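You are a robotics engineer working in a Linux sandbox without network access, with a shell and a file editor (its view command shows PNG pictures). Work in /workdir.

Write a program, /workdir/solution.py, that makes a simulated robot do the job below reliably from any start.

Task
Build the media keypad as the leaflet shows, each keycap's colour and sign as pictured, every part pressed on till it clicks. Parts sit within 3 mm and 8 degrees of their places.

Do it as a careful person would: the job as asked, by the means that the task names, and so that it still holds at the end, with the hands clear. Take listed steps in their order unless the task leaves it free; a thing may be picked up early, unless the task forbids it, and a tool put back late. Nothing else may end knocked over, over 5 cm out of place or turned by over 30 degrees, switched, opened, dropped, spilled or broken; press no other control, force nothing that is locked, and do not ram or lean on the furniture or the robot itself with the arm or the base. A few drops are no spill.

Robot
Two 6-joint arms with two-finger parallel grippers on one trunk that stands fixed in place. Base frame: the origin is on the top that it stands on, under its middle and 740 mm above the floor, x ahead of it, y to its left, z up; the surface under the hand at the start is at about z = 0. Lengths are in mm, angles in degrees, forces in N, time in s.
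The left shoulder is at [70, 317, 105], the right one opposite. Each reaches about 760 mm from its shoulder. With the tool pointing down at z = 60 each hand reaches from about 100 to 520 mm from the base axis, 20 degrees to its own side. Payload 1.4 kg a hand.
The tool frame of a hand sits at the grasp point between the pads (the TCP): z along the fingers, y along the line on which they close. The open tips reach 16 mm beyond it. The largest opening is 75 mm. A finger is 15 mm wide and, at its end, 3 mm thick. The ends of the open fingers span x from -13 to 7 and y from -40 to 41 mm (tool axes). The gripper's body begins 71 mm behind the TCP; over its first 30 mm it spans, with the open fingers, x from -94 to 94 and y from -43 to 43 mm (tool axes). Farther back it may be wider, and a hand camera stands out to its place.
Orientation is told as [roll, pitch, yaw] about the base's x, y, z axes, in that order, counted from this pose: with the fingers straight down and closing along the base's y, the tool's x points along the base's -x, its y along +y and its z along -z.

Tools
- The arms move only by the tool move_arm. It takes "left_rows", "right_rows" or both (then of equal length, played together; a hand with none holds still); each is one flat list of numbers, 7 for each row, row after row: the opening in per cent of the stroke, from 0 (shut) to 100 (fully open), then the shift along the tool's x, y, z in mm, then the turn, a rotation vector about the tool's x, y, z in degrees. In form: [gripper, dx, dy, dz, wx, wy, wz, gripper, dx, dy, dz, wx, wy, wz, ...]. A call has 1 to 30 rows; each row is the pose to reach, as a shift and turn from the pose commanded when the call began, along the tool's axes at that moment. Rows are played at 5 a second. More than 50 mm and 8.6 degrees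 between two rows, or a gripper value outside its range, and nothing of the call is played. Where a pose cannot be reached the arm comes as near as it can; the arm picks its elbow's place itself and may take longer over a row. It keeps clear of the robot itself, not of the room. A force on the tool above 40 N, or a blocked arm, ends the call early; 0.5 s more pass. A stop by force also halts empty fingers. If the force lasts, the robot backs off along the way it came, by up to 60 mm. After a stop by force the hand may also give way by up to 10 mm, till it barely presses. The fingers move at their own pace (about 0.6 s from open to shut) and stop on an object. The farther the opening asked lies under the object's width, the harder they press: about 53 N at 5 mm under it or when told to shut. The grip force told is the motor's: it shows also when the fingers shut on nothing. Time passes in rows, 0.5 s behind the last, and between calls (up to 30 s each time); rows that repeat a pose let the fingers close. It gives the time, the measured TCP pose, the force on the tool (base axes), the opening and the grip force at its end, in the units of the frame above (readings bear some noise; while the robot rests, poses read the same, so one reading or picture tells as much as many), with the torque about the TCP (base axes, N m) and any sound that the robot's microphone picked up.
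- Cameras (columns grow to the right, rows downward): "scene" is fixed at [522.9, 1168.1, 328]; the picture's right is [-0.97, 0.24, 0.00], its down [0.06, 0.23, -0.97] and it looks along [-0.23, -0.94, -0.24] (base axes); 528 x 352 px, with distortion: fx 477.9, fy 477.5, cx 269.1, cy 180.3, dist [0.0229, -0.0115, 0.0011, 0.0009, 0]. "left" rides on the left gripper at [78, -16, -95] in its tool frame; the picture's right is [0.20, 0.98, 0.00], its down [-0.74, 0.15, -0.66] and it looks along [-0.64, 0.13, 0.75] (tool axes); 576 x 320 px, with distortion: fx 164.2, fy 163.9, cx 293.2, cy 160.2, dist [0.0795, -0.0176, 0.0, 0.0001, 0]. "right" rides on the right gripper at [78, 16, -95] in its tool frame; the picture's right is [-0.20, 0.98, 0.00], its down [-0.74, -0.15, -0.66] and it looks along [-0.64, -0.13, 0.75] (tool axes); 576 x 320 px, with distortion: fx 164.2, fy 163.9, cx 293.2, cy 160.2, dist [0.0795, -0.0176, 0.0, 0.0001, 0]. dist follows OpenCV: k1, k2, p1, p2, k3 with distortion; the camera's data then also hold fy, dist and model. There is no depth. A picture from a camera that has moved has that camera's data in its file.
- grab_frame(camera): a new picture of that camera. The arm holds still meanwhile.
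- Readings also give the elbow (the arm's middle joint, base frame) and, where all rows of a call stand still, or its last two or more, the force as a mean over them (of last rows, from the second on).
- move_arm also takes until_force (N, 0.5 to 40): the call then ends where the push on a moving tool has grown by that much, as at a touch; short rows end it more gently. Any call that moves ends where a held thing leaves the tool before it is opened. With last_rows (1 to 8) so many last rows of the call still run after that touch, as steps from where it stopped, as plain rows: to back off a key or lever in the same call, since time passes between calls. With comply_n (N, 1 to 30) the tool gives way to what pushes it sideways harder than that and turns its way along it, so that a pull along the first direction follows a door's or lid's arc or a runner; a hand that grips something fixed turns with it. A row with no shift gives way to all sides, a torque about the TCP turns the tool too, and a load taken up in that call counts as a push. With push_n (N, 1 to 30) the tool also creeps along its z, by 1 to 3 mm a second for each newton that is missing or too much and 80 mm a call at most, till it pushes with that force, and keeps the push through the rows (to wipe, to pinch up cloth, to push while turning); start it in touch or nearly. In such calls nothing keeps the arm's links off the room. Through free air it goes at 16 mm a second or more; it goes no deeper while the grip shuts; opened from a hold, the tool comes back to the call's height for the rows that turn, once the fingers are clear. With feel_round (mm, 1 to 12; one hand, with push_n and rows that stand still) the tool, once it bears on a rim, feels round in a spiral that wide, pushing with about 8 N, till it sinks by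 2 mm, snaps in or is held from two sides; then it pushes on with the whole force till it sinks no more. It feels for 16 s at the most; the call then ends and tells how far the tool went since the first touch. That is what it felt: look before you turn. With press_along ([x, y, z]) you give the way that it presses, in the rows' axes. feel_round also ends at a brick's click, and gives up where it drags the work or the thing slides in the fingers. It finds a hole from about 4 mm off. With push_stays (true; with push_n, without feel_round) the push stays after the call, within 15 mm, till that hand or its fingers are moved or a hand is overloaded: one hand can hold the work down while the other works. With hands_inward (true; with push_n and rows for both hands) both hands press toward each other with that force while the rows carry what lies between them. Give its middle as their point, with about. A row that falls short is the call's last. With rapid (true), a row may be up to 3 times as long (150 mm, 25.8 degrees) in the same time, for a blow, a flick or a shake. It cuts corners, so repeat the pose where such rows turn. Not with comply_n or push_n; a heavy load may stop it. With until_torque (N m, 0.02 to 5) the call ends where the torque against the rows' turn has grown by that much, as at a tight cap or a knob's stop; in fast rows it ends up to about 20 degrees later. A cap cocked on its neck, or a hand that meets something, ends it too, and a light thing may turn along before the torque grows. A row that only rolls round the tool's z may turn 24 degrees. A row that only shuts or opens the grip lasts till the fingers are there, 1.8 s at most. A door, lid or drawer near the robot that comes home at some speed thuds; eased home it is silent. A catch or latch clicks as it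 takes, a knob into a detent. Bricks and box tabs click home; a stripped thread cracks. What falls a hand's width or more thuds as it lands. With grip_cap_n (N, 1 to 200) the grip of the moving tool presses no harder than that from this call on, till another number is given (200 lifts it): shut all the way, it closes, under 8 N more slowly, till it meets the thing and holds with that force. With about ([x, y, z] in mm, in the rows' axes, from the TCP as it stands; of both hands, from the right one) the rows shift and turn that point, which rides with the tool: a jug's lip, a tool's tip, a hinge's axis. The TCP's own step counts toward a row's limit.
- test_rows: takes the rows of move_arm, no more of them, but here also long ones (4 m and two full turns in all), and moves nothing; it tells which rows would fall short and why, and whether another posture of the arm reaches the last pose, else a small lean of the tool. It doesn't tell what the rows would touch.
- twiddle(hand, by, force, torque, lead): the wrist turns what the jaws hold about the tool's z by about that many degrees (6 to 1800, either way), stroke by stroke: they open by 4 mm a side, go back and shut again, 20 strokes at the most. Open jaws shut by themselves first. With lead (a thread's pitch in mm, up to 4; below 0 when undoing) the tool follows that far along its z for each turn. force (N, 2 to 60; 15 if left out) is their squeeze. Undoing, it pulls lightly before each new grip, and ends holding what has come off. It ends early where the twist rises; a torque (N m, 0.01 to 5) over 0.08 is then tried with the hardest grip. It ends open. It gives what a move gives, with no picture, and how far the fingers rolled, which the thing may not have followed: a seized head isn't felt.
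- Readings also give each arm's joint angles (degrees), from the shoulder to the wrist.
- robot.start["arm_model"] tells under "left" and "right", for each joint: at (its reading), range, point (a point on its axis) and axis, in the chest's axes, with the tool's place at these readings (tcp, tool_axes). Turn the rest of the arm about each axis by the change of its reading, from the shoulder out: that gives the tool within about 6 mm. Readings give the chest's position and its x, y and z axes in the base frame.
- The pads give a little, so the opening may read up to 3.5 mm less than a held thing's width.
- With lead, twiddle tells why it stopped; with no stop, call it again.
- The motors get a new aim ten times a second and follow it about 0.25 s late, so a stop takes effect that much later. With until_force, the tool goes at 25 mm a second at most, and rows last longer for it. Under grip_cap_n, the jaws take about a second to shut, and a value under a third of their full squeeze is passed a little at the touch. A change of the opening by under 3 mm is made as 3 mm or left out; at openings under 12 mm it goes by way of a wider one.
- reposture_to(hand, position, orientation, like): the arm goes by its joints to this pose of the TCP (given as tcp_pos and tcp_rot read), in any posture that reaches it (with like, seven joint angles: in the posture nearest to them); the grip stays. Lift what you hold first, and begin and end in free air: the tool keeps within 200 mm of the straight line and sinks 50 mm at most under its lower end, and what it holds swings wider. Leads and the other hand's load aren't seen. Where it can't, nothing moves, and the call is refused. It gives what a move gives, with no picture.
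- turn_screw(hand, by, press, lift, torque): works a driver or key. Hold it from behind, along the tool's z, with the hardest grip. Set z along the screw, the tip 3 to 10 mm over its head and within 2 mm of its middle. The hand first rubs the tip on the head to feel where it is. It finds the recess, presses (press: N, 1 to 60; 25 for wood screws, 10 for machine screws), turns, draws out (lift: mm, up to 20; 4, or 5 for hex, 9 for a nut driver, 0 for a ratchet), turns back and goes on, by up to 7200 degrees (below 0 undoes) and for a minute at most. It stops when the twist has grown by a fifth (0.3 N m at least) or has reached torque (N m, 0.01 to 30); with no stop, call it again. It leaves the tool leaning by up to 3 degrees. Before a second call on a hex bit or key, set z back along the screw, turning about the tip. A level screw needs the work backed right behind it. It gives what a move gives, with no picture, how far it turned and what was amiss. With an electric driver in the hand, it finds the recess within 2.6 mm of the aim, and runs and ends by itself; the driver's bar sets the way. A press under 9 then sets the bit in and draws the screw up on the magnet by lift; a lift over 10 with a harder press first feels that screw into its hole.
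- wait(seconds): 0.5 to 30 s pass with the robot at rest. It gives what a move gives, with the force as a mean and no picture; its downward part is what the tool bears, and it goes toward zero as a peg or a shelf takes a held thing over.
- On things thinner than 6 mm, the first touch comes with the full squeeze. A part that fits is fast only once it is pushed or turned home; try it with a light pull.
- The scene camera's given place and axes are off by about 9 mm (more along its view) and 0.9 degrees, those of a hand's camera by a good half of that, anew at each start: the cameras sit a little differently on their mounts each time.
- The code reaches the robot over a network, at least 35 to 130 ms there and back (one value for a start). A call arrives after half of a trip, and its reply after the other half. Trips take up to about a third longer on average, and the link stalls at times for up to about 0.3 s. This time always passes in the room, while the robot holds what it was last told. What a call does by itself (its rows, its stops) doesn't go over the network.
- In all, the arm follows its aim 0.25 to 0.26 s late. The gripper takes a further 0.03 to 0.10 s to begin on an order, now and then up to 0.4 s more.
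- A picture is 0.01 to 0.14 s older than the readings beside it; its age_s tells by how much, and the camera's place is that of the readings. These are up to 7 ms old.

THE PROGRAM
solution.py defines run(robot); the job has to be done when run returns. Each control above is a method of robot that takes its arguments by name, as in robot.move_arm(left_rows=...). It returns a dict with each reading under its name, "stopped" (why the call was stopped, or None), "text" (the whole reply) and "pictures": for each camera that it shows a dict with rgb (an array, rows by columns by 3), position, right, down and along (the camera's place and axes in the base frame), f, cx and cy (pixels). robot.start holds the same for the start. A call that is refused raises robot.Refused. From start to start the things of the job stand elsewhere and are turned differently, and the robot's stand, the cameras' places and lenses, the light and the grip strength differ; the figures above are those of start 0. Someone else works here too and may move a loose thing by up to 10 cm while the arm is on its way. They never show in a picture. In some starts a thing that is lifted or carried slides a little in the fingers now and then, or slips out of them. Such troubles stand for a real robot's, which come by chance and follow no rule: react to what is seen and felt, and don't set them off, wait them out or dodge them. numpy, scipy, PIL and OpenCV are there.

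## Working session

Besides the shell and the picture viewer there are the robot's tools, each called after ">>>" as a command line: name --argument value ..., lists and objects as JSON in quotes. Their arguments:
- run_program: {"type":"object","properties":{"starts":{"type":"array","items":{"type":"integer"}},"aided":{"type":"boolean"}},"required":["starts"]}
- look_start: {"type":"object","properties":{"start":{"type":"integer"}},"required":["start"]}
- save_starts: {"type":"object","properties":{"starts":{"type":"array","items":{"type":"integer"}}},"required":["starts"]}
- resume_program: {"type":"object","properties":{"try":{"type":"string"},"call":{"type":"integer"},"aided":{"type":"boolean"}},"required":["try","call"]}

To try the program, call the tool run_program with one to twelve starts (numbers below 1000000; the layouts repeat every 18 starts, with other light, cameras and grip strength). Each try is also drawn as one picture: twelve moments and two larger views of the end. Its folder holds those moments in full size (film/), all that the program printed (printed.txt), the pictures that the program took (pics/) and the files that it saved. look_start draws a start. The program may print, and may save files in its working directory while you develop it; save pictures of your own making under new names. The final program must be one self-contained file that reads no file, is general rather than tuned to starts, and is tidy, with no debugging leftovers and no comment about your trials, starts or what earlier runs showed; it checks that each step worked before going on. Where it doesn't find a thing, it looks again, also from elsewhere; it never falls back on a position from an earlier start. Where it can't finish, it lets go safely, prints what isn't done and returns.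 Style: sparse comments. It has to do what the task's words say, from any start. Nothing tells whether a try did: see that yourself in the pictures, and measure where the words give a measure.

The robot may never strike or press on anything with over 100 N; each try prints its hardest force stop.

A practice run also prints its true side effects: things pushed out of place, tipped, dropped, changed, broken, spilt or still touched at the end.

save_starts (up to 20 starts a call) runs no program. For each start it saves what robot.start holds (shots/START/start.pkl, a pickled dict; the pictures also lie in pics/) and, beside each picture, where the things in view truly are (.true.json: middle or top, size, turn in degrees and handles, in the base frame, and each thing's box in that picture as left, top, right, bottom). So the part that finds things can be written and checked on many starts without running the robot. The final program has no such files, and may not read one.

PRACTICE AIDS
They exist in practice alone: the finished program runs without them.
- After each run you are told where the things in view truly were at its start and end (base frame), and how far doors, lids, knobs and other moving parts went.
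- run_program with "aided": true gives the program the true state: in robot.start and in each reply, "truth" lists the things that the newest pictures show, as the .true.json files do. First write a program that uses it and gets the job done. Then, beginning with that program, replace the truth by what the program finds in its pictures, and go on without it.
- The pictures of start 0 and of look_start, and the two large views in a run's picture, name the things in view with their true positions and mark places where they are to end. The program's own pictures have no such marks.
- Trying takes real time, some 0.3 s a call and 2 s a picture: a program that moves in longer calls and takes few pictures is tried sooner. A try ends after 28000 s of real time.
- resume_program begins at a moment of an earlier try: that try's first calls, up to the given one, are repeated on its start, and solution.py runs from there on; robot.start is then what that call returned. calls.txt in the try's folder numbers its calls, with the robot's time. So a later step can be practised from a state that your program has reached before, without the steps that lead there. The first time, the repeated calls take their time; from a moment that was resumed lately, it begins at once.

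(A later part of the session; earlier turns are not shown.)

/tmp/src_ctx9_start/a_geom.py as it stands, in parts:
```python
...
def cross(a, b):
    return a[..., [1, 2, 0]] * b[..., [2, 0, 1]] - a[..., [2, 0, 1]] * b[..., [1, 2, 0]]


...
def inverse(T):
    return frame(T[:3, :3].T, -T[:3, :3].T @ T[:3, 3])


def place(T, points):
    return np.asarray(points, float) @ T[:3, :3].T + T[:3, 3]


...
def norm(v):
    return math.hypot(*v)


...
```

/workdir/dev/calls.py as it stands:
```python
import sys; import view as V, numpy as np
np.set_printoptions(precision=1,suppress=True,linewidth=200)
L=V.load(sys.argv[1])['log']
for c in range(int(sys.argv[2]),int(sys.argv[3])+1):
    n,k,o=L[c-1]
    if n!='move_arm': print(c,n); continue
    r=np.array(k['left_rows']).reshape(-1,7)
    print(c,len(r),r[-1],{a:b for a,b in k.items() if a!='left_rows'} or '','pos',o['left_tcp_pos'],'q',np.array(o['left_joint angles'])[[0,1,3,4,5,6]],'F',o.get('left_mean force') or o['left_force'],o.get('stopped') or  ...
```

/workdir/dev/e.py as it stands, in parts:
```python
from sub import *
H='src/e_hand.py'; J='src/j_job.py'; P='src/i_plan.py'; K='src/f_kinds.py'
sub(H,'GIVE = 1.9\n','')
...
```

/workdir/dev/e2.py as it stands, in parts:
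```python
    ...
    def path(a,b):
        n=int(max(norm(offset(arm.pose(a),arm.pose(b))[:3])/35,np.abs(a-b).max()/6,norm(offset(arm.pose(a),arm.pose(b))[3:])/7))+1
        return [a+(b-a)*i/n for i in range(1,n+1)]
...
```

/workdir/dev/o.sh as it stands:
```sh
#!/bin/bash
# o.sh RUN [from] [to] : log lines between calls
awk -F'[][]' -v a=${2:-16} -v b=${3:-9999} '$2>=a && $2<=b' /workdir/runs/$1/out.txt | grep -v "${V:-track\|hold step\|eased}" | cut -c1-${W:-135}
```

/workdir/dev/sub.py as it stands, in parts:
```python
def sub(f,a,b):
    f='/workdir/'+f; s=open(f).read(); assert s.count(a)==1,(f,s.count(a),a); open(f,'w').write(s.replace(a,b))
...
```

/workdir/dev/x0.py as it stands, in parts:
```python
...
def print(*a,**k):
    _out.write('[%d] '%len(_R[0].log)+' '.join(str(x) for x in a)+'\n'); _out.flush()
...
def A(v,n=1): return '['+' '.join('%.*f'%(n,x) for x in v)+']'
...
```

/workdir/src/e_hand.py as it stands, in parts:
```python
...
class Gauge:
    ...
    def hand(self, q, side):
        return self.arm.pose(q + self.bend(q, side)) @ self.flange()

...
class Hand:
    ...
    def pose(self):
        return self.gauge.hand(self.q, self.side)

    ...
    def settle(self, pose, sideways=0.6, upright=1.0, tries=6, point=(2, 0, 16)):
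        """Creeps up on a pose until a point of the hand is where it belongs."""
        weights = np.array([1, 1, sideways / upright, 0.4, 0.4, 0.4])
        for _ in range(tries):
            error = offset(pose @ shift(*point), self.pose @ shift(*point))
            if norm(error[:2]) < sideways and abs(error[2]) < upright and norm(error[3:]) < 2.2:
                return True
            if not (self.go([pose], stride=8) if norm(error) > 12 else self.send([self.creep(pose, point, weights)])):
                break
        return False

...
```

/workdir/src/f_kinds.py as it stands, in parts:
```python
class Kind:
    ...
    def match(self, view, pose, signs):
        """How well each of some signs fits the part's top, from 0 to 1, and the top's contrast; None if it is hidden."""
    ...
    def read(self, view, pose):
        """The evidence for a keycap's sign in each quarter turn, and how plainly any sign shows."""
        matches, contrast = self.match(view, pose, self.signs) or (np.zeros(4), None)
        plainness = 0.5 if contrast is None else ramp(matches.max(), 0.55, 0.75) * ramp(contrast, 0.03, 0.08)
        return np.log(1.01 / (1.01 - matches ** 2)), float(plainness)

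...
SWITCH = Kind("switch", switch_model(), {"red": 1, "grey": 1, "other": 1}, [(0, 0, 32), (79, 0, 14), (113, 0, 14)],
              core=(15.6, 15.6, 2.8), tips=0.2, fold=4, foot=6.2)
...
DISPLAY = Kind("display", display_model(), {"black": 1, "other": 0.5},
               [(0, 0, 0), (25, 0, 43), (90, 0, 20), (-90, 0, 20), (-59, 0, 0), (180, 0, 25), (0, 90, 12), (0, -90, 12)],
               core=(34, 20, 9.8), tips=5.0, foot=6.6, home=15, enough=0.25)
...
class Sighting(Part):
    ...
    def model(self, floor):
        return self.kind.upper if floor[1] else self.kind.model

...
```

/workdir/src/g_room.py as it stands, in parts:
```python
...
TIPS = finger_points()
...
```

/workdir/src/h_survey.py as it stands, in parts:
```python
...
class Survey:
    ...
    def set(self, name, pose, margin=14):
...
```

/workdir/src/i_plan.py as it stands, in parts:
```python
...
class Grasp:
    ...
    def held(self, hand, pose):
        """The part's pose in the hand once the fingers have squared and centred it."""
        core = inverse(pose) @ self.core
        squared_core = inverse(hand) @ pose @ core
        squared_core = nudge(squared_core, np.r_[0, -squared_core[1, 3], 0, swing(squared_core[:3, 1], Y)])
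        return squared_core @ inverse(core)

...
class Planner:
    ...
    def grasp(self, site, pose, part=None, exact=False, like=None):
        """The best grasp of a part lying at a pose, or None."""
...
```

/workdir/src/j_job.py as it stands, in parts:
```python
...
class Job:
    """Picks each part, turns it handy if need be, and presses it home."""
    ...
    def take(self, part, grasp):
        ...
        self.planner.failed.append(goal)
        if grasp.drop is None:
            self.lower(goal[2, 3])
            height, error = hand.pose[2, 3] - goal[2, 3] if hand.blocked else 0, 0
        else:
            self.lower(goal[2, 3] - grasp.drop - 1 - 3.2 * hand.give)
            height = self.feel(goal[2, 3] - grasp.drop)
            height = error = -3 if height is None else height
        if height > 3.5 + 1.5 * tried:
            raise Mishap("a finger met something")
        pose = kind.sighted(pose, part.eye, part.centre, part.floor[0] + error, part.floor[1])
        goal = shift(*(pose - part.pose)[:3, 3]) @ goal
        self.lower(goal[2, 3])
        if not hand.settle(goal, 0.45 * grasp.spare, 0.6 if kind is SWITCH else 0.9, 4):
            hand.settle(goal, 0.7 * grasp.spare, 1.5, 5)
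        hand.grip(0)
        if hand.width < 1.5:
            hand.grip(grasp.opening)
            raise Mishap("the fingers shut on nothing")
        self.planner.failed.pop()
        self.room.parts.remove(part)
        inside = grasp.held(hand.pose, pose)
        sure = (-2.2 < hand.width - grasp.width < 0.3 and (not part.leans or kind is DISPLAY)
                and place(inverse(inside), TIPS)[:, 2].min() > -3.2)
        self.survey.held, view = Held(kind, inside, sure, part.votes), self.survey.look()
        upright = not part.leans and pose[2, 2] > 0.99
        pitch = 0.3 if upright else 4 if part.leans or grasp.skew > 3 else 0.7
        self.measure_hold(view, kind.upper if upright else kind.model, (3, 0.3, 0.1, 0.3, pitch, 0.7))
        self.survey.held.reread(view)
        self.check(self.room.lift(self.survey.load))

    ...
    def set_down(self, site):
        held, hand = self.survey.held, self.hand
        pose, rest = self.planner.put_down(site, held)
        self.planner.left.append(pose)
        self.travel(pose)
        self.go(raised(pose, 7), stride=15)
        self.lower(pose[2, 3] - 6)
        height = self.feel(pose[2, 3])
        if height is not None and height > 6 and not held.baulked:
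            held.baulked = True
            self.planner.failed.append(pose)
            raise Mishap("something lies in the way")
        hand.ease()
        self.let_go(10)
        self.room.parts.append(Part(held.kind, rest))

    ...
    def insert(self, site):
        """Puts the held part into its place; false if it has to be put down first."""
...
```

```bash
cd /workdir && cat src/i_plan.py src/d_arm.py
```

```text
def hand_frame(closing, pitch):
    """The hand's attitude that closes along a direction, pitched away from its camera."""
    down = unit(closing * closing[2] - Z)
    return frame(np.c_[cross(closing, down), closing, down]) @ spin(0, -pitch, 0)


PITCHES = (0, 7, -7, 14, -14, 21, -21, 28, -28, 34, -34, 40, 45, 50)
UPS = np.array([hand_frame(Y, pitch)[2, :3] for pitch in PITCHES[:-1]])


class Held:
    """A part between the fingers: its pose in the hand, and whether that is known well."""

    def __init__(self, kind, pose, sure=True, votes=0):
        self.kind, self.pose, self.sure, self.votes, self.baulked = kind, pose, sure, votes, False

    def reread(self, view):
        """Reads a keycap's sign again; true if it now seems to point another way."""
        if not self.kind.marks:
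            return False
        votes = self.votes + self.kind.read(view, view.hand @ self.pose)[0]
        self.votes, self.pose = np.roll(votes, -votes.argmax()), self.pose @ spin(0, 0, 90 * votes.argmax())
        return votes.argmax() > 0


class Grasp:
    def __init__(self, kind, core, faces, closing, pitch, aside):
        self.kind, self.core, self.faces, self.pitch = kind, core, faces, pitch
        self.width, self.skew = faces[1], angle(closing, core[:3, 1])
        attitude = hand_frame(closing, pitch)
        point = core[:3, 3] + Z * (kind.tips - faces[2] / 2 - abs(pitch) / 20) + cross(closing, -Z) * aside
        self.pose = shift(*point) @ attitude @ shift(-1.85 - 6 * np.clip(pitch / 30, -1, 1), 0, -16)
        self.align = np.r_[0, 0, 0, swing(core[:3, 1], closing)]

    def held(self, hand, pose):
        """The part's pose in the hand once the fingers have squared and centred it."""
        core = inverse(pose) @ self.core
        squared_core = inverse(hand) @ pose @ core
        squared_core = nudge(squared_core, np.r_[0, -squared_core[1, 3], 0, swing(squared_core[:3, 1], Y)])
        return squared_core @ inverse(core)

    def cover(self):
        """The area of a gripped face that lies on a pad."""
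        length, _, height = self.faces
        x, _, z = place(inverse(self.pose) @ self.core, FACE * (length, 0, height)).T
        return length * height * float(((z < 15.5) & (x < 7.5) & (x > z - 20)).mean())


FACE = box_points((-0.45, 0, -0.44), (0.45, 0, 0.44), (10, 1, 8))


class Planner:
    """Chooses grasps, ways into the case, and places to put a part down for a better grasp."""

    def __init__(self, survey):
        self.survey, self.room, self.hand = survey, survey.room, survey.hand
        self.failed, self.left = [], []

    def insertion(self, site, held):
        """The seated part's pose in the case that suits the hand best, or None."""
        options, load = [], [place(held, site.kind.model.corners)]
        for a in range(0, 360, 360 // site.kind.fold):
            way = site.pose @ spin(0, 0, a) @ inverse(held)
            pose, bare = (self.survey.places["case"] @ shift(*step) @ way for step in (0 * Z, site.bare - site.pose[:3, 3]))
            if (angle(way[:3, 2], -Z) < 18 and (abs(way[1, 1]) > 0.9 or site.at not in HOLES)
                    and self.room.reaches(pose, self.room.above(pose, load), self.room.above(bare, load))):
                options.append((abs(self.hand.joints(pose)[5]), a))
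        return site.pose @ spin(0, 0, min(options)[1]) if options else None

    def candidates(self, kind, pose, exact):
        round_part = kind.fold > 4
        for a in range(0, 360, 15 if round_part else 90):
            core = pose @ spin(0, 0, a) @ shift(0, 0, kind.core[2] / 2)
            faces, axis = np.array(kind.core)[[1, 0, 2] if a % 180 == 90 else [0, 1, 2]], core[:3, 1]
            slope = 90 - angle(axis, Z)
            twists = (0,) if exact or round_part and pose[2, 2] > 0.8 else (0, 14, -14, 27, -27)
            for twist, rise in itertools.product(twists, {slope} if exact else {slope, 0, 10, -10}):
                closing = turn(Z * (heading(axis) + twist)) @ turn(-Y * rise) @ X
                if abs(rise) < 32 and angle(closing, axis) < 30:
                    for pitch, aside in itertools.product(PITCHES, (0,) if exact else (0, 4, -4)):
                        grasp = Grasp(kind, core, faces, closing, pitch, aside)
                        grasp.inside = grasp.held(grasp.pose, pose)
                        left = math.degrees(math.acos(min((UPS @ grasp.inside[:3, :3] @ kind.home).max(), 1)))
                        grasp.direct = grasp.skew < 3 and not aside and angle(grasp.inside[:3, 2], -Z) < 15.5
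                        grasp.cost = (grasp.skew / 7 + abs(pitch) / 25 + abs(rise) / 15 + abs(aside) / 3
                                      + max(left - 10, 0) / 8 + 6 * (not grasp.direct))
                        yield grasp

    def weigh(self, grasp, site, pose, blocks):
        """Adds what the surroundings cost, lifting the grasp clear of them."""
        if not self.room.reaches(grasp.pose, self.room.above(grasp.pose)):
            return math.inf
        corners = place(inverse(grasp.pose) @ pose, grasp.kind.model.corners)
        nominal, options = grasp.pose, []
        for spare, aside, extra in ((4.5, 2.5, 0), (3, 1.8, 1.5), (2.2, 1.0, 4)):
            opening = 2 * (np.abs(corners[:, 1]).max() + spare)
            points = place(nominal, np.vstack([fingers_at(opening, (opening + grasp.width) / 2, grasp.width), BODY]))
            room = self.room.headroom(blocks, points, aside)
            lift = max(0.5 - room, 0)
            grasp.pose = shift(0, 0, lift) @ nominal
            cover = grasp.cover()
            edgy = self.room.headroom(blocks, place(nominal, fingers_at(opening)), -1) > room + 1
            if cover > 1.5:
                options.append((extra + max(22 - cover, 0) / 5 + 8 / cover + 2 * edgy, spare, opening, lift, None if edgy else room + lift))
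        if not options:
            return math.inf
        cost, grasp.spare, grasp.opening, lift, grasp.drop = min(options, key=lambda option: option[0])
        grasp.pose = shift(0, 0, lift) @ nominal
        if grasp.direct and self.insertion(site, grasp.held(grasp.pose, pose)) is None:
            cost += 6
        steps = [offset(grasp.pose, other) for other in self.failed]
        cost += 3 * sum(norm(step[:2]) < 12 and norm(step[3:]) < 12 for step in steps)
        q = self.hand.joints(grasp.pose)
        return grasp.cost + cost + max(12 - self.hand.arm.room(q), 0) / 8 + max(STRAIGHT + 10 - q[2], 0) / 15

    def grasp(self, site, pose, part=None, exact=False, like=None):
        """The best grasp of a part lying at a pose, or None."""
        blocks, queue = self.room.blocks(pose[:3, 3], part), []
        for number, grasp in enumerate(self.candidates(site.kind, pose, exact)):
            grasp.cost += 0 if like is None else min(norm(offset(grasp.pose, like.pose)[3:]) / 10, 2)
            heapq.heappush(queue, (grasp.cost, number, False, grasp))
        while queue and queue[0][0] < math.inf:
            _, number, weighed, grasp = heapq.heappop(queue)
            if not weighed:
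                grasp.cost = self.weigh(grasp, site, pose, blocks)
                heapq.heappush(queue, (grasp.cost, number, True, grasp))
            elif self.hand.clears(grasp.pose):
                return grasp
        return None

    def spots(self):
        """Free places on the table, the roomiest first."""
        root, options = self.room.arm.root, []
        green = 5 * cv2.distanceTransform(np.pad(np.uint8(self.survey.green > 0.5), (0, 1)), cv2.DIST_L2, 5)
        for reach, towards in itertools.product(range(220, 420, 20), range(-55, 70, 5)):
            spot = root + turn(Z * towards) @ X * reach
            free = min(gap(self.room.blocks(spot) + list(self.room.tall.values()), [spot + 2 * Z]), 60,
                       green[max(int(spot[0] / 5), 0), max(int(spot[1] / 5), 0)])
            if free > 25:
                tried = sum(norm((pose[:3, 3] - spot)[:2]) < 40 for pose in self.failed)
                options.append((abs(reach - 310) / 8 + norm(spot - self.hand.pose[:3, 3]) / 40 + 20 * tried - free, spot))
        chosen = []
        for _, spot in sorted(options, key=lambda option: option[0]):
            if all(norm(spot - other) > 60 for other in chosen):
                chosen.append(spot)
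        return chosen[:5]

    def put_down(self, site, held):
        """The hand's pose that leaves the part on the table as handy as can be."""
        kind, options = held.kind, []
        corners = place(held.pose, kind.model.corners)
        points = np.vstack([corners, fingers_at(self.hand.width, self.hand.width + 10)])
        for rank, spot in enumerate(self.spots()):
            blocks = self.room.blocks(spot)
            for yaw in (0, 30, -30, 60, -60, 90, -90):
                closing = turn(Z * (heading(spot - self.room.arm.root) + yaw)) @ Y
                attitudes = [hand_frame(closing, pitch) for pitch in PITCHES[:-1]]
                tried = 0
                for attitude in sorted(attitudes, key=lambda T: angle((T @ held.pose)[:3, :3] @ kind.home, Z)):
                    middle = kind.centre(attitude @ held.pose)
                    pose = shift(*(spot - middle)[:2], -place(attitude, points)[:, 2].min()) @ attitude
                    rest, doubt = kind.settled(pose @ held.pose)
                    if (tried < 2 and doubt < 1 and self.room.headroom(blocks, place(pose, BODY), 8) > 8
                            and self.room.headroom(blocks, place(pose, points), 8) > -0.1
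                            and self.room.reaches(pose, self.room.above(pose, [corners]))):
                        tried += 1
                        after = self.grasp(site, rest, exact=True)
                        again = sum(norm(offset(pose, other)[3:]) < 20 for other in self.left)
                        cost = rank + 5 * doubt + abs(yaw) / 60 + 2 * again + (after.cost if after else 30)
                        options.append((cost, pose, rest))
            if options and min(option[0] for option in options) < rank + 5:
                break
        if not options:
            raise Stuck("no free place to put a part down")
        return min(options, key=lambda option: option[0])[1:]
class Arm:
    """Kinematics of the left arm, from the robot's own description."""

    JOINTS = [0, 1, 3, 4, 5, 6]

    def __init__(self, start):
        model, chest = start["arm_model"]["left"], np.array(start["chest position"])
        self.rest, self.limits, self.points, self.axes = (
            np.array(model[key], float)[self.JOINTS] for key in ("at", "range", "point", "axis"))
        self.points += chest
        self.axes /= np.linalg.norm(self.axes, axis=1, keepdims=True)
        self.tool = frame(squared(np.array(model["tool_axes"]).T), model["tcp"] + chest)
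        self.root = self.points[0] * (1, 1, 0)
        gap = self.points[4] - self.points[5]
        self.wrist = place(inverse(self.tool), self.points[5] + self.axes[5] * (gap @ self.axes[5]))
        self.length = np.linalg.norm(np.diff([*self.points[1:4], place(self.tool, self.wrist)], axis=0), axis=1).sum()

    def chain(self, q):
        """The tool's pose, and a point and the direction of each joint's axis."""
        R, t = np.eye(3), np.zeros(3)
        points, axes = np.empty((6, 3)), np.empty((6, 3))
        for i, step in enumerate(self.axes * (q - self.rest)[:, None]):
            points[i], axes[i] = R @ self.points[i] + t, R @ self.axes[i]
            R = R @ turn(step)
            t = points[i] - R @ self.points[i]
        return frame(R, t) @ self.tool, points, axes

    def pose(self, q):
        return self.chain(q)[0]

    def rates(self, q, point=None):
        """The tool's pose, and how a point on it shifts and turns for a degree of each joint."""
        T, points, axes = self.chain(q)
        return T, np.vstack([np.radians(cross(axes, (T[:3, 3] if point is None else point) - points)).T, axes.T])

    def solve(self, T, near=None):
        """Joint angles for a pose, or None if it lies beyond the arm's length."""
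        if norm(place(T, self.wrist) - self.points[1]) > self.length:
            return None
        if near is None:
            swung = heading(place(T, self.wrist) - self.root) - heading(place(self.tool, self.wrist) - self.root)
            near = np.array([self.rest[0] + wrap(swung) * self.axes[0, 2], 35, 120, 50, 90, 0])
            near[5] = turn_vector(T[:3, :3] @ self.pose(near)[:3, :3].T) @ self.chain(near)[2][5]
        q = np.array(near, float)
        for _ in range(25):
            now, J = self.rates(q)
            error = offset(T, now)
            if norm(error) < 0.01:
                q[5] = wrap(q[5])
                return q
            step = np.linalg.solve(J.T @ J + 1e-4 * np.eye(6), J.T @ error)
            q += step * min(1, 25 / np.abs(step).max())
        return None

    def room(self, q):
        """Degrees left to the nearest joint limit."""
        return -99 if q is None else float(np.minimum(q - self.limits[:, 0], self.limits[:, 1] - q).min())

    def weight(self, q):
        """Gravity's torque at each joint."""
        T, p, axes = self.chain(q)
        centres = np.array([(p[1] + p[2]) / 2, (p[2] + p[3]) / 2, p[3], p[5], place(T, (-44, 0, -95))])
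        loads = np.triu(np.ones((6, 5)), -1) * [1.4, 1.0, 0.5, 0.4, 0.7] * 9.81e-3
        return (cross(loads @ centres - loads.sum(1)[:, None] * p, -Z) * axes).sum(1)
```

```bash
cd /workdir && V='track|eased|press|tip' dev/o.sh 036_start195 60 330 | cut -c1-110 | head -150
```

```text
[60]    track holder [2.2 1.7 0.0 -0.0] mis 8
[60]   examine [431.7 501.5 8.2] y13 t0 m0.72 fl(0, False) lean0 moved 2.9 key sw[443 504 8] y101 t0;
[60]   grasp c10.2 p0 sk26 o30 cov29 drop 5.7 r422
[63]   feel -0.9 F8
[71]    hold step [1.3 0.2 0.0] [-0.1 -0.1 2.2] at [2.8 0.5 16.6] w 19.5 sure False
[72]   put down at [331 372] tilt hand 0 part 1
[76]   feel -2.0 F5
[82]   examine [329.1 370.8 8.2] y47 t0 m0.79 fl(0, False) lean0 moved 2.2 key sw[343 374 8] y46 t0;
[86]   examine [328.0 371.8 8.0] y48 t0 m0.74 fl(0, False) lean0 moved 1.5 key sw[343 374 8] y46 t0;
[86]   grasp c1.5 p-14 sk0 o25 cov33 drop 4.1 r279
[90]   feel -1.8 F4
[94]    hold step [-0.9 -0.3 -0.2] [-0.0 0.0 -0.0] at [-0.1 -0.1 16.3] w 14.7 sure True
[97]    track case [-0.6 -0.9 -0.7 0.0] mis 15
[97]    hold step [-2.2 0.2 -0.6] [-0.0 -0.1 0.2] at [-2.2 0.1 15.8] w 14.4 sure True
[99]      settled part [0.8 -9.0 9.7] t0 F1
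[100]      sink part [-0.7 -9.2 3.8] t1 F3
[101]      sink part [-0.6 -9.2 3.6] t1 F4
[102]   touch off True [1.4 -0.3 -2.0]
[104]    track case [0.4 0.5 -0.0 0.1] mis 15
[104]    hold step [-1.9 -0.0 -0.5] [0.1 -0.0 -0.2] at [-2.7 -0.3 13.2] w 14.4 sure True
[105]      settled part [0.5 -0.0 8.4] t1 F-1
[106]      sink part [-0.1 -0.0 5.4] t1 F6
[107]      wiggled part [0.3 0.1 5.2] t2 F8
[107]   offer 5.7 
[108]   TUG False
[111]    track case [-0.1 0.3 -0.0 -0.2] mis 16
[111]    hold step [-0.6 0.1 -0.2] [0.0 -0.0 -0.1] at [-3.4 -0.2 13.1] w 14.4 sure True
[119]      unsettled part [0.2 0.1 8.4] t0 F0
[120]      sink part [-0.1 0.0 5.3] t1 F6
[121]      wiggled part [0.0 0.3 5.2] t2 F7
[121]   offer 5.6 
[122]   TUG False
[125]    track case [0.0 0.3 -0.0 0.0] mis 17
[125]    hold step [-0.5 0.1 -0.1] [0.1 -0.0 -0.1] at [-3.3 -0.1 13.1] w 14.4 sure True
[128]      settled part [-0.3 0.2 8.9] t1 F-0
[129]      sink part [-0.6 0.1 5.4] t1 F5
[130]      wiggled part [-0.1 0.4 5.2] t2 F9
[130]   offer 5.6 
[131]   TUG False
[134]    track case [-0.6 -0.6 -0.0 0.1] mis 14
[134]    hold step [-0.8 -0.0 -0.2] [0.0 0.0 -0.1] at [-3.5 -0.3 13.0] w 14.4 sure True
[142]      unsettled part [1.0 -0.1 9.5] t1 F-1
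[143]      sink part [1.2 -0.4 5.7] t2 F5
[144]      wiggled part [1.5 -0.2 4.9] t2 F7
[144]   offer 5.6 
[145]   TUG False
[148]    track case [0.3 -0.5 0.0 -0.0] mis 16
[148]    hold step [0.5 0.1 0.2] [0.1 -0.0 -0.0] at [-3.0 -0.2 13.2] w 14.4 sure True
[149]      settled part [0.4 0.9 8.8] t0 F2
[150]      sink part [0.5 0.8 5.4] t1 F6
[151]      wiggled part [0.5 1.4 5.2] t1 F6
[151]   offer 5.5 
[152]   TUG False
[155]    track case [-0.5 0.2 -0.0 0.1] mis 15
[155]    hold step [-0.2 0.0 -0.0] [0.1 0.1 -0.1] at [-3.8 -0.3 13.0] w 14.4 sure True
[158]      settled part [0.5 -1.1 8.9] t0 F1
[159]      sink part [0.6 -1.6 5.8] t1 F4
[160]      wiggled part [0.6 -2.9 5.3] t2 F9
[160]   offer 5.9 
[161]   TUG False
[164]    track case [-1.9 0.5 0.0 0.6] mis 19
[164]    hold step [0.5 0.2 0.2] [0.1 -0.1 -0.2] at [-3.0 -0.1 13.2] w 14.4 sure True
[172]      unsettled part [-0.3 0.9 10.6] t0 F2
[173]      sink part [-0.4 0.7 9.6] t0 F3
[174]      sink part [-0.3 0.7 9.1] t0 F4
[174]   offer 8.8 
[175]   TUG False
[179]    track case [-0.2 -0.0 0.3 0.4] mis 16
[179]    hold step [-0.5 -0.0 -0.1] [0.0 -0.1 -0.1] at [-4.0 -0.3 12.9] w 14.4 sure True
[181]      settled part [0.4 -9.3 8.3] t0 F0
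[182]      sink part [0.2 -9.3 6.2] t0 F2
[183]      sink part [0.3 -9.2 6.0] t0 F3
[184]   touch off True [-0.0 0.0 0.0]
[186]    track case [-0.0 0.3 -0.0 -0.1] mis 16
[186]    hold step [-0.5 0.1 -0.1] [0.1 0.1 -0.3] at [-4.1 -0.2 12.9] w 14.4 sure True
[192]      settled part [2.0 0.1 7.4] t1 F-0
[193]      sink part [0.6 -0.0 5.2] t1 F5
[194]      wiggled part [0.9 -0.5 5.1] t1 F6
[194]   offer 5.9 
[195]   TUG False
[196]   put down at [320 150] tilt hand 14 part 0
[200]   feel 0.5 F5
[206]   examine [316.0 152.6 8.0] y60 t0 m0.75 fl(0, False) lean0 moved 4.7 key sw[332 157 8] y-32 t0;
[206]   grasp c0.3 p0 sk0 o25 cov28 drop 5.5 r297
[209]   feel -0.9 F6
[215]    hold step [-0.5 0.4 -0.0] [0.0 0.2 0.2] at [2.9 0.5 16.3] w 14.4 sure True
[218]    track case [0.5 -0.6 0.0 0.4] mis 12
[218]    hold step [-0.0 0.1 -0.0] [0.1 -0.1 -0.4] at [2.8 0.6 16.2] w 14.4 sure True
[221]      settled part [-0.1 -9.5 7.9] t1 F-0
[222]      sink part [0.1 -9.6 4.0] t1 F2
[223]      sink part [0.0 -9.6 3.8] t1 F3
[224]      sink part [-0.1 -9.7 3.6] t1 F4
[225]   touch off True [1.5 -0.4 -2.3]
[227]    track case [-0.2 -0.0 0.0 -0.1] mis 13
[227]    hold step [0.2 0.1 0.0] [0.1 0.4 -0.2] at [4.6 0.2 13.9] w 14.4 sure True
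[229]      settled part [0.4 0.1 8.0] t0 F0
[230]      sink part [-0.9 0.3 1.4] t2 F3
[231]      sink part [-0.9 0.3 1.2] t2 F2
[232]      sink part [-0.9 0.3 1.0] t2 F4
[232]   offer 1.1 
[233]      eased part [-1.4 0.4 1.5] t2 F0
[238]      settled tip [0.9 -0.3 5.2] F0
[239]      sink tip [-0.6 -0.2 -0.3] F3
[240]      sink tip [-0.6 -0.3 -0.5] F3
[240]   feel -1.1 F3
[241]    !! None snap F [0.9 -0.4 13.4] w 0.0
[241]      push 20 tip [0.5 -0.2 -3.9] F13
[244]      eased tip [-0.9 -0.2 -1.7] F2
[244]   press True snap
[245] == switch 3 t 363 cpu 57
[251]   examine [569.9 371.8 8.1] y75 t0 m0.80 fl(0, False) lean0 moved 2.8 key sw[577 376 8] y165 t0;
[251]   grasp c1.8 p-14 sk0 o25 cov33 drop 4.1 r513
[256]   feel 1.1 F5
[264]    hold step [-2.5 0.4 -0.7] [-0.2 0.0 0.7] at [-7.2 0.2 18.3] w 14.4 sure True
[267]    track case [-0.3 -0.3 -0.1 -0.4] mis 15
[267]    hold step [-0.3 0.5 -0.1] [0.2 -0.1 -0.3] at [-7.5 0.7 18.2] w 14.4 sure True
[269]      settled part [1.4 -9.1 8.3] t0 F0
[270]      sink part [0.5 -9.1 2.2] t0 F0
[271]      sink part [-0.5 -9.1 -0.4] t1 F2
[272]   touch off False [0.0 0.0 0.0]
[275]    track case [0.2 0.4 -0.0 0.2] mis 14
[275]    hold step [-0.2 0.5 -0.1] [0.2 -0.1 -0.2] at [-7.4 0.7 18.2] w 14.4 sure True
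[279]      settled part [1.6 -8.9 9.1] t0 F0
[280]      sink part [-2.1 -9.0 1.7] t2 F0
[281]      sink part [-1.9 -8.8 -0.1] t2 F3
[282]   touch off False [0.0 0.0 0.0]
[285]    track case [0.1 -0.4 0.2 -0.1] mis 14
[285]    hold step [-0.2 0.4 -0.1] [0.2 -0.2 -0.3] at [-7.4 0.6 18.2] w 14.4 sure True
[288]      settled part [0.3 -9.9 8.7] t0 F-2
[289]      sink part [-0.5 -10.8 1.2] t1 F-0
[290]   touch off False [0.0 0.0 0.0]
[290]   put down at [320 150] tilt hand 14 part 2
[294]   feel None F2
[298]    track case [-0.5 -0.7 -0.2 0.2] mis 12
[300]    track case [0.0 -0.9 0.2 0.1] mis 10
[302]    track case [1.0 0.2 0.7 -0.1] mis 8
[305]   examine [316.7 150.7 8.0] y-29 t0 m0.80 fl(0, False) lean0 moved 3.4 key sw[332 155 8] y-122 t0;
[305]   grasp c0.4 p0 sk0 o25 cov28 drop 5.5 r298
[309]   feel -0.6 F6
[315]    hold step [-0.1 0.4 -0.0] [0.0 0.1 0.7] at [2.3 0.5 16.3] w 14.4 sure True
[318]    track case [-0.8 1.0 -0.6 0.0] mis 14
[318]    hold step [-0.1 0.1 -0.0] [-0.0 -0.0 0.3] at [2.3 0.6 16.3] w 14.4 sure True
[323]      settled part [0.6 -8.6 8.3] t1 F1
[324]      sink part [-2.4 -8.6 3.7] t1 F4
[325]   touch off True [1.5 -0.4 -2.3]
[327]    track case [0.4 -0.1 -0.0 0.0] mis 16
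[327]    hold step [-0.0 0.0 -0.1] [-0.1 -0.0 0.8] at [3.8 0.2 14.0] w 14.4 sure True
[329]      settled part [1.2 -0.3 8.8] t0 F-0
[330]      sink part [-1.1 -0.1 0.7] t2 F4
[330]   offer 0.9 
```

```bash
cd /workdir/dev
cat > t80.py <<'E'
import glob,re,sys,numpy as np,collections
rows=[]
for d in sorted(glob.glob('/workdir/runs/0[23][0-9]_*')):
    if int(d.split('/')[-1][:3]) not in (29,30,31,32,36,37,38,39): continue
    try: L=open(d+'/out.txt').read().split('\n')
    except: continue
    site=None; cur=None; g=None
    for l in L:
        m=re.match(r'\[(\d+)\] == (\w+)',l)
        if m: site=m[2]; cur=None
        m=re.match(r'\[(\d+)\]\s+grasp c([\d.]+) p(-?\d+) sk(\d+) o(\d+) cov(\d+) drop (\S+) r(\d+)',l)
        if m: g=dict(run=d[-12:],call=int(m[1]),site=site,p=int(m[3]),sk=int(m[4]),cov=int(m[6]),r=int(m[8]),offers=[],to=[],hold=None,end=''); rows.append(g); continue
        if g is None: continue
        m=re.match(r'\[(\d+)\]\s+feel (\S+) F(-?\d+)',l)
        if m and 'feel' not in g: g['feel']=m[2]; g['fc']=int(m[1])
        m=re.match(r'\[(\d+)\]\s+hold step \[(.*?)\] \[(.*?)\] at \[(.*?)\] w ([\d.]+) sure (\w+)',l)
        if m:
            if g['hold'] is None: g['hold']=np.array(m[4].split(),float); g['step']=np.array(m[2].split(),float); g['sure']=m[6]; g['n']=int(m[1])-g.get('fc',g['call'])
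            g['last']=np.array(m[4].split(),float)
        m=re.match(r'\[(\d+)\]\s+offer (\S+)',l)
        if m: g['offers'].append(float(m[2]))
        m=re.match(r'\[(\d+)\]\s+touch off (\w+)',l)
        if m: g['to'].append(m[2]=='True')
        if 'trying again' in l and not g['end']: g['end']=l.split(':')[1].split(';')[0]
S=[g for g in rows if g['site']=='switch']
print(len(S),collections.Counter(g['end'] for g in S))
for p in sorted({g['p'] for g in S}):
    G=[g for g in S if g['p']==p and g['hold'] is not None]
    if not G: continue
    I=[g for g in G if g['to']]
    H=np.array([g['hold'] for g in G])
    print(p,len(G),'r %d'%np.mean([g['r'] for g in G]),'hold',H.mean(0).round(1),H.std(0).round(1),'calls %.1f'%np.mean([g['n'] for g in G]),'| inserted',len(I),'first',sum(bool(g['offers']) and g['offers'][0]<3.4 for g in I),'never',sum(not g['offers'] or g['offers'][-1]>3.4 for g in I))
print('bad')
for g in S:
    if g['to'] and (len(g['offers'])!=1 or g['offers'][0]>3.4): print(g['run'],g['call'],'p',g['p'],'r',g['r'],g['hold'],g['last'],g['to'],g['offers'],g['end'])
I=[g for g in S if g['to']]
for a,b in ((-9,-3),(-3,-1),(-1,1),(1,3),(3,5),(5,9)):
    G=[g for g in I if a<=g['hold'][0]<b]; print(a,b,len(G),sum(bool(g['offers']) and g['offers'][0]<3.4 for g in G))
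E
python t80.py
```

```text
325 Counter({'': 307, ' a finger met something': 7, ' the fingers shut on nothing': 4, ' it is not where it was': 3, ' it slipped out': 2, ' something lies in the way': 1, ' the arm did not get there': 1})
-34 8 r 548 hold [-4.2 -0.  15.3] [1.8 0.2 1.9] calls 5.8 | inserted 0 first 0 never 0
-28 3 r 374 hold [-0.8  0.  15.3] [0.6 0.2 1. ] calls 4.7 | inserted 0 first 0 never 0
-21 4 r 505 hold [-1.8  0.1 15.5] [0.4 0.6 0.3] calls 7.0 | inserted 0 first 0 never 0
-14 12 r 493 hold [-2.1 -0.  16.5] [2.3 0.4 2.2] calls 7.2 | inserted 11 first 6 never 4
-7 9 r 465 hold [ 0.7  0.5 18.6] [2.  0.6 1.6] calls 6.1 | inserted 6 first 5 never 0
0 150 r 348 hold [ 1.2  0.2 16.6] [1.  0.3 0.7] calls 5.7 | inserted 148 first 140 never 0
7 19 r 416 hold [ 2.9  0.1 15.9] [1.3 0.4 1. ] calls 6.5 | inserted 19 first 16 never 1
14 20 r 474 hold [ 4.5  0.2 15.8] [1.6 0.3 1.1] calls 8.3 | inserted 19 first 17 never 1
21 17 r 515 hold [ 5.2  0.1 15.5] [2.6 0.4 1. ] calls 7.4 | inserted 0 first 0 never 0
28 11 r 539 hold [ 7.6 -0.2 15. ] [2.1 0.4 2.4] calls 7.5 | inserted 0 first 0 never 0
34 6 r 565 hold [ 6.9 -0.2 15. ] [3.6 0.5 1.7] calls 6.3 | inserted 0 first 0 never 0
40 33 r 570 hold [ 7.9 -0.3 14.2] [2.5 0.4 2.6] calls 7.0 | inserted 0 first 0 never 0
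45 21 r 590 hold [ 8.1  0.  15.1] [3.5 0.8 4.9] calls 7.3 | inserted 0 first 0 never 0
50 1 r 546 hold [ 4.  -0.4 17.2] [0. 0. 0.] calls 6.0 | inserted 0 first 0 never 0
bad
029_start145 127 p 14 r 504 [ 5.7  0.3 15.8] [ 5.7  0.  16.1] [True] [5.6, 5.9, 0.8] 
029_start145 319 p 0 r 327 [-0.4 -0.2 18.3] [ 1.7 -0.2 15.6] [True] [5.7, 0.4] 
029_start146 83 p 0 r 322 [ 1.6 -0.  16.3] [ 2.3 -0.1 15.3] [True] [6.1, 1.4] 
030_start157 172 p 0 r 523 [-1.4  1.2 16.8] [-2.1  1.6 17.5] [True] [5.3, 5.3, 5.6, 3.8, 5.3, 5.2, 5.4, 1.6] 
031_start162 204 p -14 r 548 [-0.9 -0.8 15.6] [-0.3 -0.6 14.9] [True] [5.3, 5.3, 1.7] 
031_start172 100 p -7 r 467 [-0.2 -0.6 17.7] [-0.2 -0.6 18.5] [True] [5.9, 6.1, 5.8, 1.2] 
031_start172 166 p 0 r 487 [ 1.2  0.2 16.8] [ 0.9  0.6 18.6] [True] [5.4, 5.4, 0.3] 
031_start177 113 p -14 r 511 [-0.3 -0.2 11.5] [0.8 0.1 9.6] [True] [5.4, 5.7, 5.1, 5.6, 5.6, 6.2, 5.1, 6.5] 
031_start179 72 p 14 r 489 [ 3.1  0.5 13. ] [ 4.4  0.6 12.3] [True] [4.7, 6.2, 5.0, 6.3, 4.9, 4.6, 6.6, 5.8] 
031_start179 171 p 0 r 300 [ 0.4  0.2 16.2] [ 2.7  0.5 15.5] [True] [6.2, 6.1, 1.0] 
032_start157 63 p 7 r 465 [ 0.9  0.3 12.3] [ 2.2  0.3 10.6] [True] [5.4, 5.5, 6.0, 6.2, 6.1, 5.2, 5.9, 6.1] 
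032_start157 201 p 7 r 521 [ 2.8 -0.6 16.4] [ 3.2 -0.4 15.5] [True] [4.6, 4.7, 4.8, 4.6, 4.8, 0.7] 
032_start158 44 p 0 r 324 [ 0.9  0.1 16.3] [ 2.2 -0.1 14.6] [True] [6.1, 1.2] 
036_start193 107 p 7 r 521 [ 2.8 -1.  17.2] [ 2.4 -0.4 17.3] [True] [4.8, 2.0] 
036_start195 86 p -14 r 279 [-0.1 -0.1 16.3] [-4.1 -0.2 12.9] [True, True] [5.7, 5.6, 5.6, 5.6, 5.5, 5.9, 8.8, 5.9] 
036_start195 251 p -14 r 513 [-7.2  0.2 18.3] [-7.4  0.6 18.2] [False, False, False] [] 
036_start201 102 p 0 r 454 [ 1.8  0.1 17.4] [ 2.3  0.2 16.9] [True] [6.1, 6.5, 1.2] 
036_start223 129 p -14 r 529 [ 0.5  0.1 17.5] [ 1.1  0.4 12.5] [True] [4.0, 5.7, 5.5, 4.1, 5.9, 4.1, 5.4, 4.3] 
036_start223 236 p 0 r 297 [-0.7  0.2 16.2] [ 0.9  0.4 14.2] [True] [6.3, 1.4] 
-9 -3 3 2
-3 -1 7 6
-1 1 65 55
1 3 96 91
3 5 23 22
5 9 9 8
```

```bash
cd /workdir && V='track|eased|press|tip' W=150 dev/o.sh 036_start194 585 690 | head -50; python dev/calls.py 036_start194 608 616; V='track|eased|press|tip' W=150 dev/o.sh 036_start197 595 680 | head -40
```

```text
[600]    track holder [3.4 0.9 0.0 0.6] mis 7
[600]   examine [565.1 634.8 5.7] y131 t24 m0.69 fl(0, False) lean0 moved 2.2 displa[568 634 6] y131 t25;
[600]   grasp c8.3 p40 sk0 o43 cov46 drop 5.7 r602
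[604]   feel 2.3 F6
[608]    hold step [2.0 0.2 -1.5] [0.3 1.4 0.5] at [11.0 -0.4 15.8] w 32.7 sure True
[609]   put down at [306 505] tilt hand 39 part 26
[612]   feel 6.6 F6
[612] display: something lies in the way; trying again
[613]   put down at [335 532] tilt hand 39 part 26
[614]    !! stopped in row 5 (left hand): the held thing left the tool; the commanded pose is now the measured one None F [-1.2 -1.3 -1.2] w 0.0
[614] display: it slipped out; trying again
[618]   examine [317.8 465.2 8.3] y-88 t180 m0.35 fl(0, False) lean0 moved 35.6 
[622]   examine [315.8 461.9 7.8] y-89 t180 m0.70 fl(0, False) lean0 moved 3.9 displa[318 464 9] y-90 t180;
[622]   grasp c17.7 p45 sk0 o43 cov41 drop 2.2 r297
[626]   feel 1.8 F10
[630]    hold step [1.9 0.2 -1.0] [0.7 0.5 0.2] at [5.4 -0.3 9.5] w 32.7 sure False
[631]   put down at [369 215] tilt hand 34 part 102
[634]   feel 3.7 F4
[641]   examine [368.5 218.1 10.2] y165 t90 m0.61 fl(0, False) lean0 moved 1.1 displa[370 218 10] y164 t90;
[641]   grasp c6.9 p-21 sk0 o43 cov98 drop 7.8 r319
[645]   feel 0.3 F6
[648]    hold step [0.1 -0.0 -0.0] [0.0 0.1 -0.2] at [1.1 -0.0 16.6] w 33.1 sure False
[649]   put down at [369 216] tilt hand 40 part 28
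[652]   feel 1.0 F5
[659]   examine [367.8 217.5 6.4] y169 t24 m0.48 fl(0, False) lean0 moved 1.3 displa[368 218 6] y168 t25;
[659]   grasp c1.1 p14 sk0 o43 cov68 drop 6.8 r318
[662]   feel 0.5 F8
[666]    hold step [-2.6 -0.1 0.5] [0.1 -2.7 0.1] at [0.8 -0.2 22.0] w 32.9 sure True
[670]    track case [-1.6 -2.6 0.3 0.2] mis 15
[670]    hold step [-0.2 0.3 0.1] [-0.0 -0.5 0.2] at [0.6 0.1 22.0] w 32.9 sure True
[673]      settled part [0.3 -8.8 8.4] t0 F1
[674]      sink part [0.1 -9.4 6.7] t0 F4
[675]   touch off True [-0.2 0.0 0.3]
[677]    track case [0.5 -0.3 0.0 -0.0] mis 12
[677]    hold step [-0.1 0.1 0.1] [0.0 -0.3 0.2] at [0.4 0.0 22.4] w 32.9 sure True
[682]      settled part [0.2 0.3 9.7] t1 F-1
[683]      sink part [0.4 0.8 6.6] t1 F2
[684]      sink part [0.4 0.7 5.8] t1 F4
[685]      wiggled part [0.8 0.0 4.3] t2 F6
[686]    !! None snap F [2.0 3.2 13.5] w 32.9
[686]      push 20 part [1.4 1.1 -2.3] t1 F14
[689]      eased part [0.5 -0.3 -0.3] t2 F2
[689]   offer 4.7 snap
[689]      eased part [0.5 -0.3 -0.3] t2 F2
608 grab_frame
609 9 [  0.  -36.7   1.4 -41.2   0.   -0.7  -0.1]  pos [563.4, 629.7, 75.5] q [-32.1  51.4  48.8  39.   95.2   3.7] F [-1.0, -0.68, -1.25]  
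610 18 [   0.   219.2   57.4 -179.7  -58.7    4.2  -66.5]  pos [308.0, 500.1, 72.9] q [-26.4  17.   99.5  74.  128.2 103.4] F [1.4, 0.5, -1.0]  
611 4 [ 0.  32.  -3.3 38.8 -0.7 -0.6  0.3]  pos [309.8, 501.7, 27.7] q [-26.3  20.5 105.6  64.6 128.5 103.7] F [-0.8, 0.5, 1.0]  
612 6 [ 0.   8.  -0.3 10.  -0.   0.  -0. ]  pos [309.9, 502.7, 26.9] q [-25.9  20.7 105.9  64.2 129.6 104. ] F [0.46, -0.81, 6.44]  
613 4 [  0.  -40.3  -1.9 -47.    1.1   0.3  -1. ]  pos [309.5, 503.7, 68.0] q [-26.1  18.2  99.5  73.4 129.6 104. ] F [0.6, 0.0, -1.6]  
614 24 [  0.  -23.    9.7   7.4  70.8  29.5 123.1]  pos [298.5, 492.2, 81.0] q [-30.2  16.3  96.9  73.7 120.   74.6] F [-1.2, -1.3, -1.2] stopped in row 5 (left hand): the held thing left the tool; the commanded pose is now the measured one 
615 24 [ 74.7  -0.9  24.4  23.6  48.6  -2.1 140.7]  pos [268.1, 495.4, 66.3] q [-37.7  11.4 105.2  69.7  84.5 -80.2] F [2.1, 0.5, 1.2]  
616 6 [ 74.7 -19.2  17.2   4.5  -1.6  -7.6  30.8]  pos [293.7, 493.3, 60.6] q [ -39.1    9.9  107.3   68.4   77.1 -112.5] F [1.0, 0.9, 0.5]  
[595]      eased part [-0.9 -0.9 0.2] t1 F1
[595]   offer 1.3 snap
[595]      eased part [-0.9 -0.9 0.2] t1 F1
[597] == display t 1039 cpu 195
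[600]    track holder [-2.3 3.8 0.0 0.2] mis 7
[600]   examine [452.1 418.7 6.4] y-138 t25 m0.63 fl(0, False) lean0 moved 1.7 displa[449 422 9] y-123 t23;
[604]    track holder [1.5 -1.3 0.0 0.0] mis 4
[604]   examine [449.5 419.1 9.0] y-128 t0 m0.37 fl(0, False) lean0 moved 3.6 displa[449 422 9] y-123 t23;
[607]   grasp c2.2 p0 sk0 o43 cov34 drop 0.5 r408
[610]   feel -0.5 F6
[616]    hold step [-6.0 -0.3 0.3] [0.1 -0.3 0.7] at [-1.3 -0.0 40.2] w 9.9 sure False
[617]   put down at [338 460] tilt hand 21 part 20
[621]   feel 8.8 F7
[621] display: something lies in the way; trying again
[622]   put down at [290 494] tilt hand 21 part 20
[625]   feel 8.9 F14
[631]   examine [283.4 495.5 16.5] y63 t89 m0.68 fl(0, False) lean0 moved 12.5 displa[283 495 17] y-27 t90;
[635]   examine [283.6 494.8 17.1] y72 t90 m0.49 fl(0, False) lean0 moved 0.9 displa[283 495 17] y-27 t90;
[635]   grasp c9.3 p-21 sk0 o29 cov166 drop 14.8 r299
[638]   feel 0.0 F4
[641]    hold step [0.6 0.7 0.2] [0.0 0.7 -0.4] at [4.6 0.7 17.4] w 19.1 sure False
[642]   put down at [289 493] tilt hand 39 part 29
[645]   feel 2.0 F9
[651]   examine [284.9 492.7 5.8] y14 t25 m0.55 fl(0, False) lean0 moved 4.3 displa[285 492 6] y13 t25;
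[651]   grasp c1.0 p14 sk0 o43 cov68 drop 6.1 r295
[654]   feel 1.3 F9
[659]    hold step [-1.0 0.2 0.3] [0.2 0.1 0.4] at [3.2 -0.2 20.7] w 33.0 sure True
[662]    track case [-1.4 -0.0 0.6 0.2] mis 12
[662]    hold step [-0.5 0.1 -0.0] [0.1 -1.8 0.1] at [2.7 -0.0 20.6] w 33.0 sure True
[664]      settled part [-0.3 -9.7 8.5] t0 F-1
[665]      sink part [-0.0 -9.7 6.3] t1 F2
[666]      sink part [0.2 -9.8 6.0] t1 F6
[667]   touch off True [0.1 -0.0 -0.2]
[669]    track case [0.0 0.2 -0.0 0.2] mis 11
[669]    hold step [-0.5 0.1 -0.1] [0.2 -1.7 0.2] at [2.8 -0.1 20.4] w 33.0 sure True
[678]      unsettled part [0.0 0.5 10.6] t0 F-1
[679]      sink part [-0.1 -0.4 5.8] t0 F3
[680]      sink part [-0.1 -0.5 5.3] t1 F4
```

```bash
cd /workdir/dev && cat > t81.py <<'E'
import glob,re,sys,numpy as np,collections
R=[]
for d in sorted(glob.glob('/workdir/runs/0[23][0-9]_*')):
    if int(d.split('/')[-1][:3]) <29: continue
    try: L=open(d+'/out.txt').read().split('\n')
    except: continue
    g=None
    for l in L:
        m=re.match(r'\[(\d+)\]\s+grasp c([\d.]+) p(-?\d+) sk(\d+) o(\d+) cov(\d+) drop (\S+) r(\d+)',l)
        if m: g=(int(m[3]),int(m[8]))
        if 'put down' in l: g=None
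        m=re.match(r'\[(\d+)\]\s+feel (-?[\d.]+) F(-?\d+)',l)
        if m and g: R.append((*g,float(m[2]),int(m[3]),int(d.split('/')[-1][:3])*1000+int(d.split('start')[1]))); g=None
R=np.array(R)
for a,b in ((100,250),(250,350),(350,450),(450,520),(520,560),(560,680)):
    G=R[(R[:,1]>=a)&(R[:,1]<b)&(np.abs(R[:,2])<7)]
    c=np.polyfit(G[:,3],G[:,2],1)
    # within-run slope
    x=G[:,3].copy(); y=G[:,2].copy()
    for k in set(G[:,4]): i=G[:,4]==k; x[i]-=x[i].mean(); y[i]-=y[i].mean()
    print(a,b,len(G),'feel %.1f sd %.1f F %.1f sd %.1f slope %.2f within %.2f'%(G[:,2].mean(),G[:,2].std(),G[:,3].mean(),G[:,3].std(),c[0],x@y/(x@x)))
G=R[R[:,1]>520]
for f in range(3,15): 
    i=G[:,3]==f
    if i.any(): print(f,i.sum(),np.median(G[i,2]).round(1),G[i,2].std().round(1))
E
python t81.py
```

```text
100 250 250 feel 0.2 sd 1.4 F 6.1 sd 1.9 slope 0.45 within 0.29
250 350 234 feel 0.2 sd 1.2 F 6.4 sd 2.4 slope 0.31 within 0.20
350 450 82 feel 0.2 sd 1.4 F 6.6 sd 2.5 slope 0.36 within 0.29
450 520 77 feel 0.9 sd 0.9 F 6.4 sd 1.6 slope 0.23 within 0.13
520 560 51 feel 1.2 sd 1.4 F 6.4 sd 1.8 slope 0.24 within 0.11
560 680 57 feel 1.6 sd 1.2 F 7.5 sd 2.0 slope 0.25 within 0.16
3 1 -3.1 0.0
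4 11 0.9 0.8
5 19 1.5 1.5
6 17 1.1 2.2
7 19 1.1 0.8
8 12 1.0 0.7
9 14 1.6 2.1
10 13 1.9 1.2
11 4 4.6 6.5
```

```bash
cd /workdir && cat > /tmp/p.py <<'E'
import sys; sys.path.insert(0,'/workdir/dev')
from sub import *
sub('src/i_plan.py','''        point = core[:3, 3] + Z * (kind.tips - faces[2] / 2 - abs(pitch) / 20) + cross(closing, -Z) * aside
''','''        deeper = max(abs(pitch) / 20, abs(pitch) / 7 - 2)
        point = core[:3, 3] + Z * (kind.tips - faces[2] / 2 - deeper) + cross(closing, -Z) * aside
''')
sub('src/i_plan.py','''        options, load = [], [place(held, site.kind.model.corners)]
''','''        if place(inverse(held), TIPS)[:, 2].min() < -3.2 or site.kind is SWITCH and held[0, 2] > 0.18:
            return None
        options, load = [], [place(held, site.kind.model.corners)]
''')
sub('src/j_job.py','''        sure = (-2.2 < hand.width - grasp.width < 0.3 and (not part.leans or kind is DISPLAY)
                and place(inverse(inside), TIPS)[:, 2].min() > -3.2)
''','''        sure = -2.2 < hand.width - grasp.width < 0.3 and (not part.leans or kind is DISPLAY)
''')
sub('src/j_job.py','''        if not hand.settle(goal, 0.45 * grasp.spare, 0.6 if kind is SWITCH else 0.9, 4):
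''','''        if not (grasp.direct and hand.settle(goal, 0.45 * grasp.spare, 0.6 if kind is SWITCH else 0.9, 4)):
''')
sub('src/j_job.py','height > 3.5 + 1.5 * tried','height > 3.3 + hand.give / 3 + 1.5 * tried')
sub('src/j_job.py','height > 6 and not held.baulked','height > 9.5 and not held.baulked')
sub('src/e_hand.py','[1, 1, sideways / upright, 0.4','[1, 1, min(sideways / upright, 2), 0.4')
sub('src/e_hand.py','if norm(error) > 12 else','if norm(error) > 8 else')
E
python /tmp/p.py && cat >> dev/x0.py <<'E'
_take=Job.take
def take(s,part,grasp):
    h=s.hand; g0=h.grip; st=h.settle; rec=[]
    def settle(pose,*a,**k):
        n=len(_R[0].log); r=st(pose,*a,**k); rec[:]=[pose]; return r
    def grip(o):
        if o==0: print('  grip err',A((inverse(rec[0])@h.pose)[:3,3]),'dz %.1f'%(h.pose[2,3]-rec[0][2,3]))
        g0(o)
    h.settle,h.grip=settle,grip
    try: _take(s,part,grasp)
    finally: del h.settle,h.grip
Job.take=take
E
dev/mk.sh f1; cat dev/ins.py
```

```text
import sys,glob,re
for d in sorted(glob.glob('/workdir/runs/%s_*'%sys.argv[1])):
    s=d[-3:]+':'
    for l in open(d+'/out.txt'):
        m=re.match(r'\[(\d+)\] (.*)',l)
        if not m: continue
        c,t=m.group(1),m.group(2).strip()
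        if t.startswith('=='): s+=' |'+(t.split()[2] if 'switch' in t else t[3:5])
        elif t.startswith('touch off'): s+=' t'+(t.split()[-1][:-1] if 'True' in t else 'FAIL')
        elif t.startswith('offer'): s+=' '+('*' if 'snap' in t else t.split()[1])
        elif t.startswith('press'): s+='*' if 'snap' in t else ' p'+t.split()[1]
        elif t.startswith('put down'): s+=' v'
        elif 'trying again' in t: s+=' !%s@%s'%(t.split(': ')[1].split(';')[0].split()[-1],c)
        elif t.startswith('SIGN'): s+=' SIGN'
        elif t.startswith('!!') and 'None' not in t.split()[1]: s+=' STOP@'+c
        elif t.startswith(('Stopped','Not fit','The key','LIMIT','Trace')): s+=' '+t[:40]
    print(s[:int(sys.argv[2]) if len(sys.argv)>2 else 420])
```

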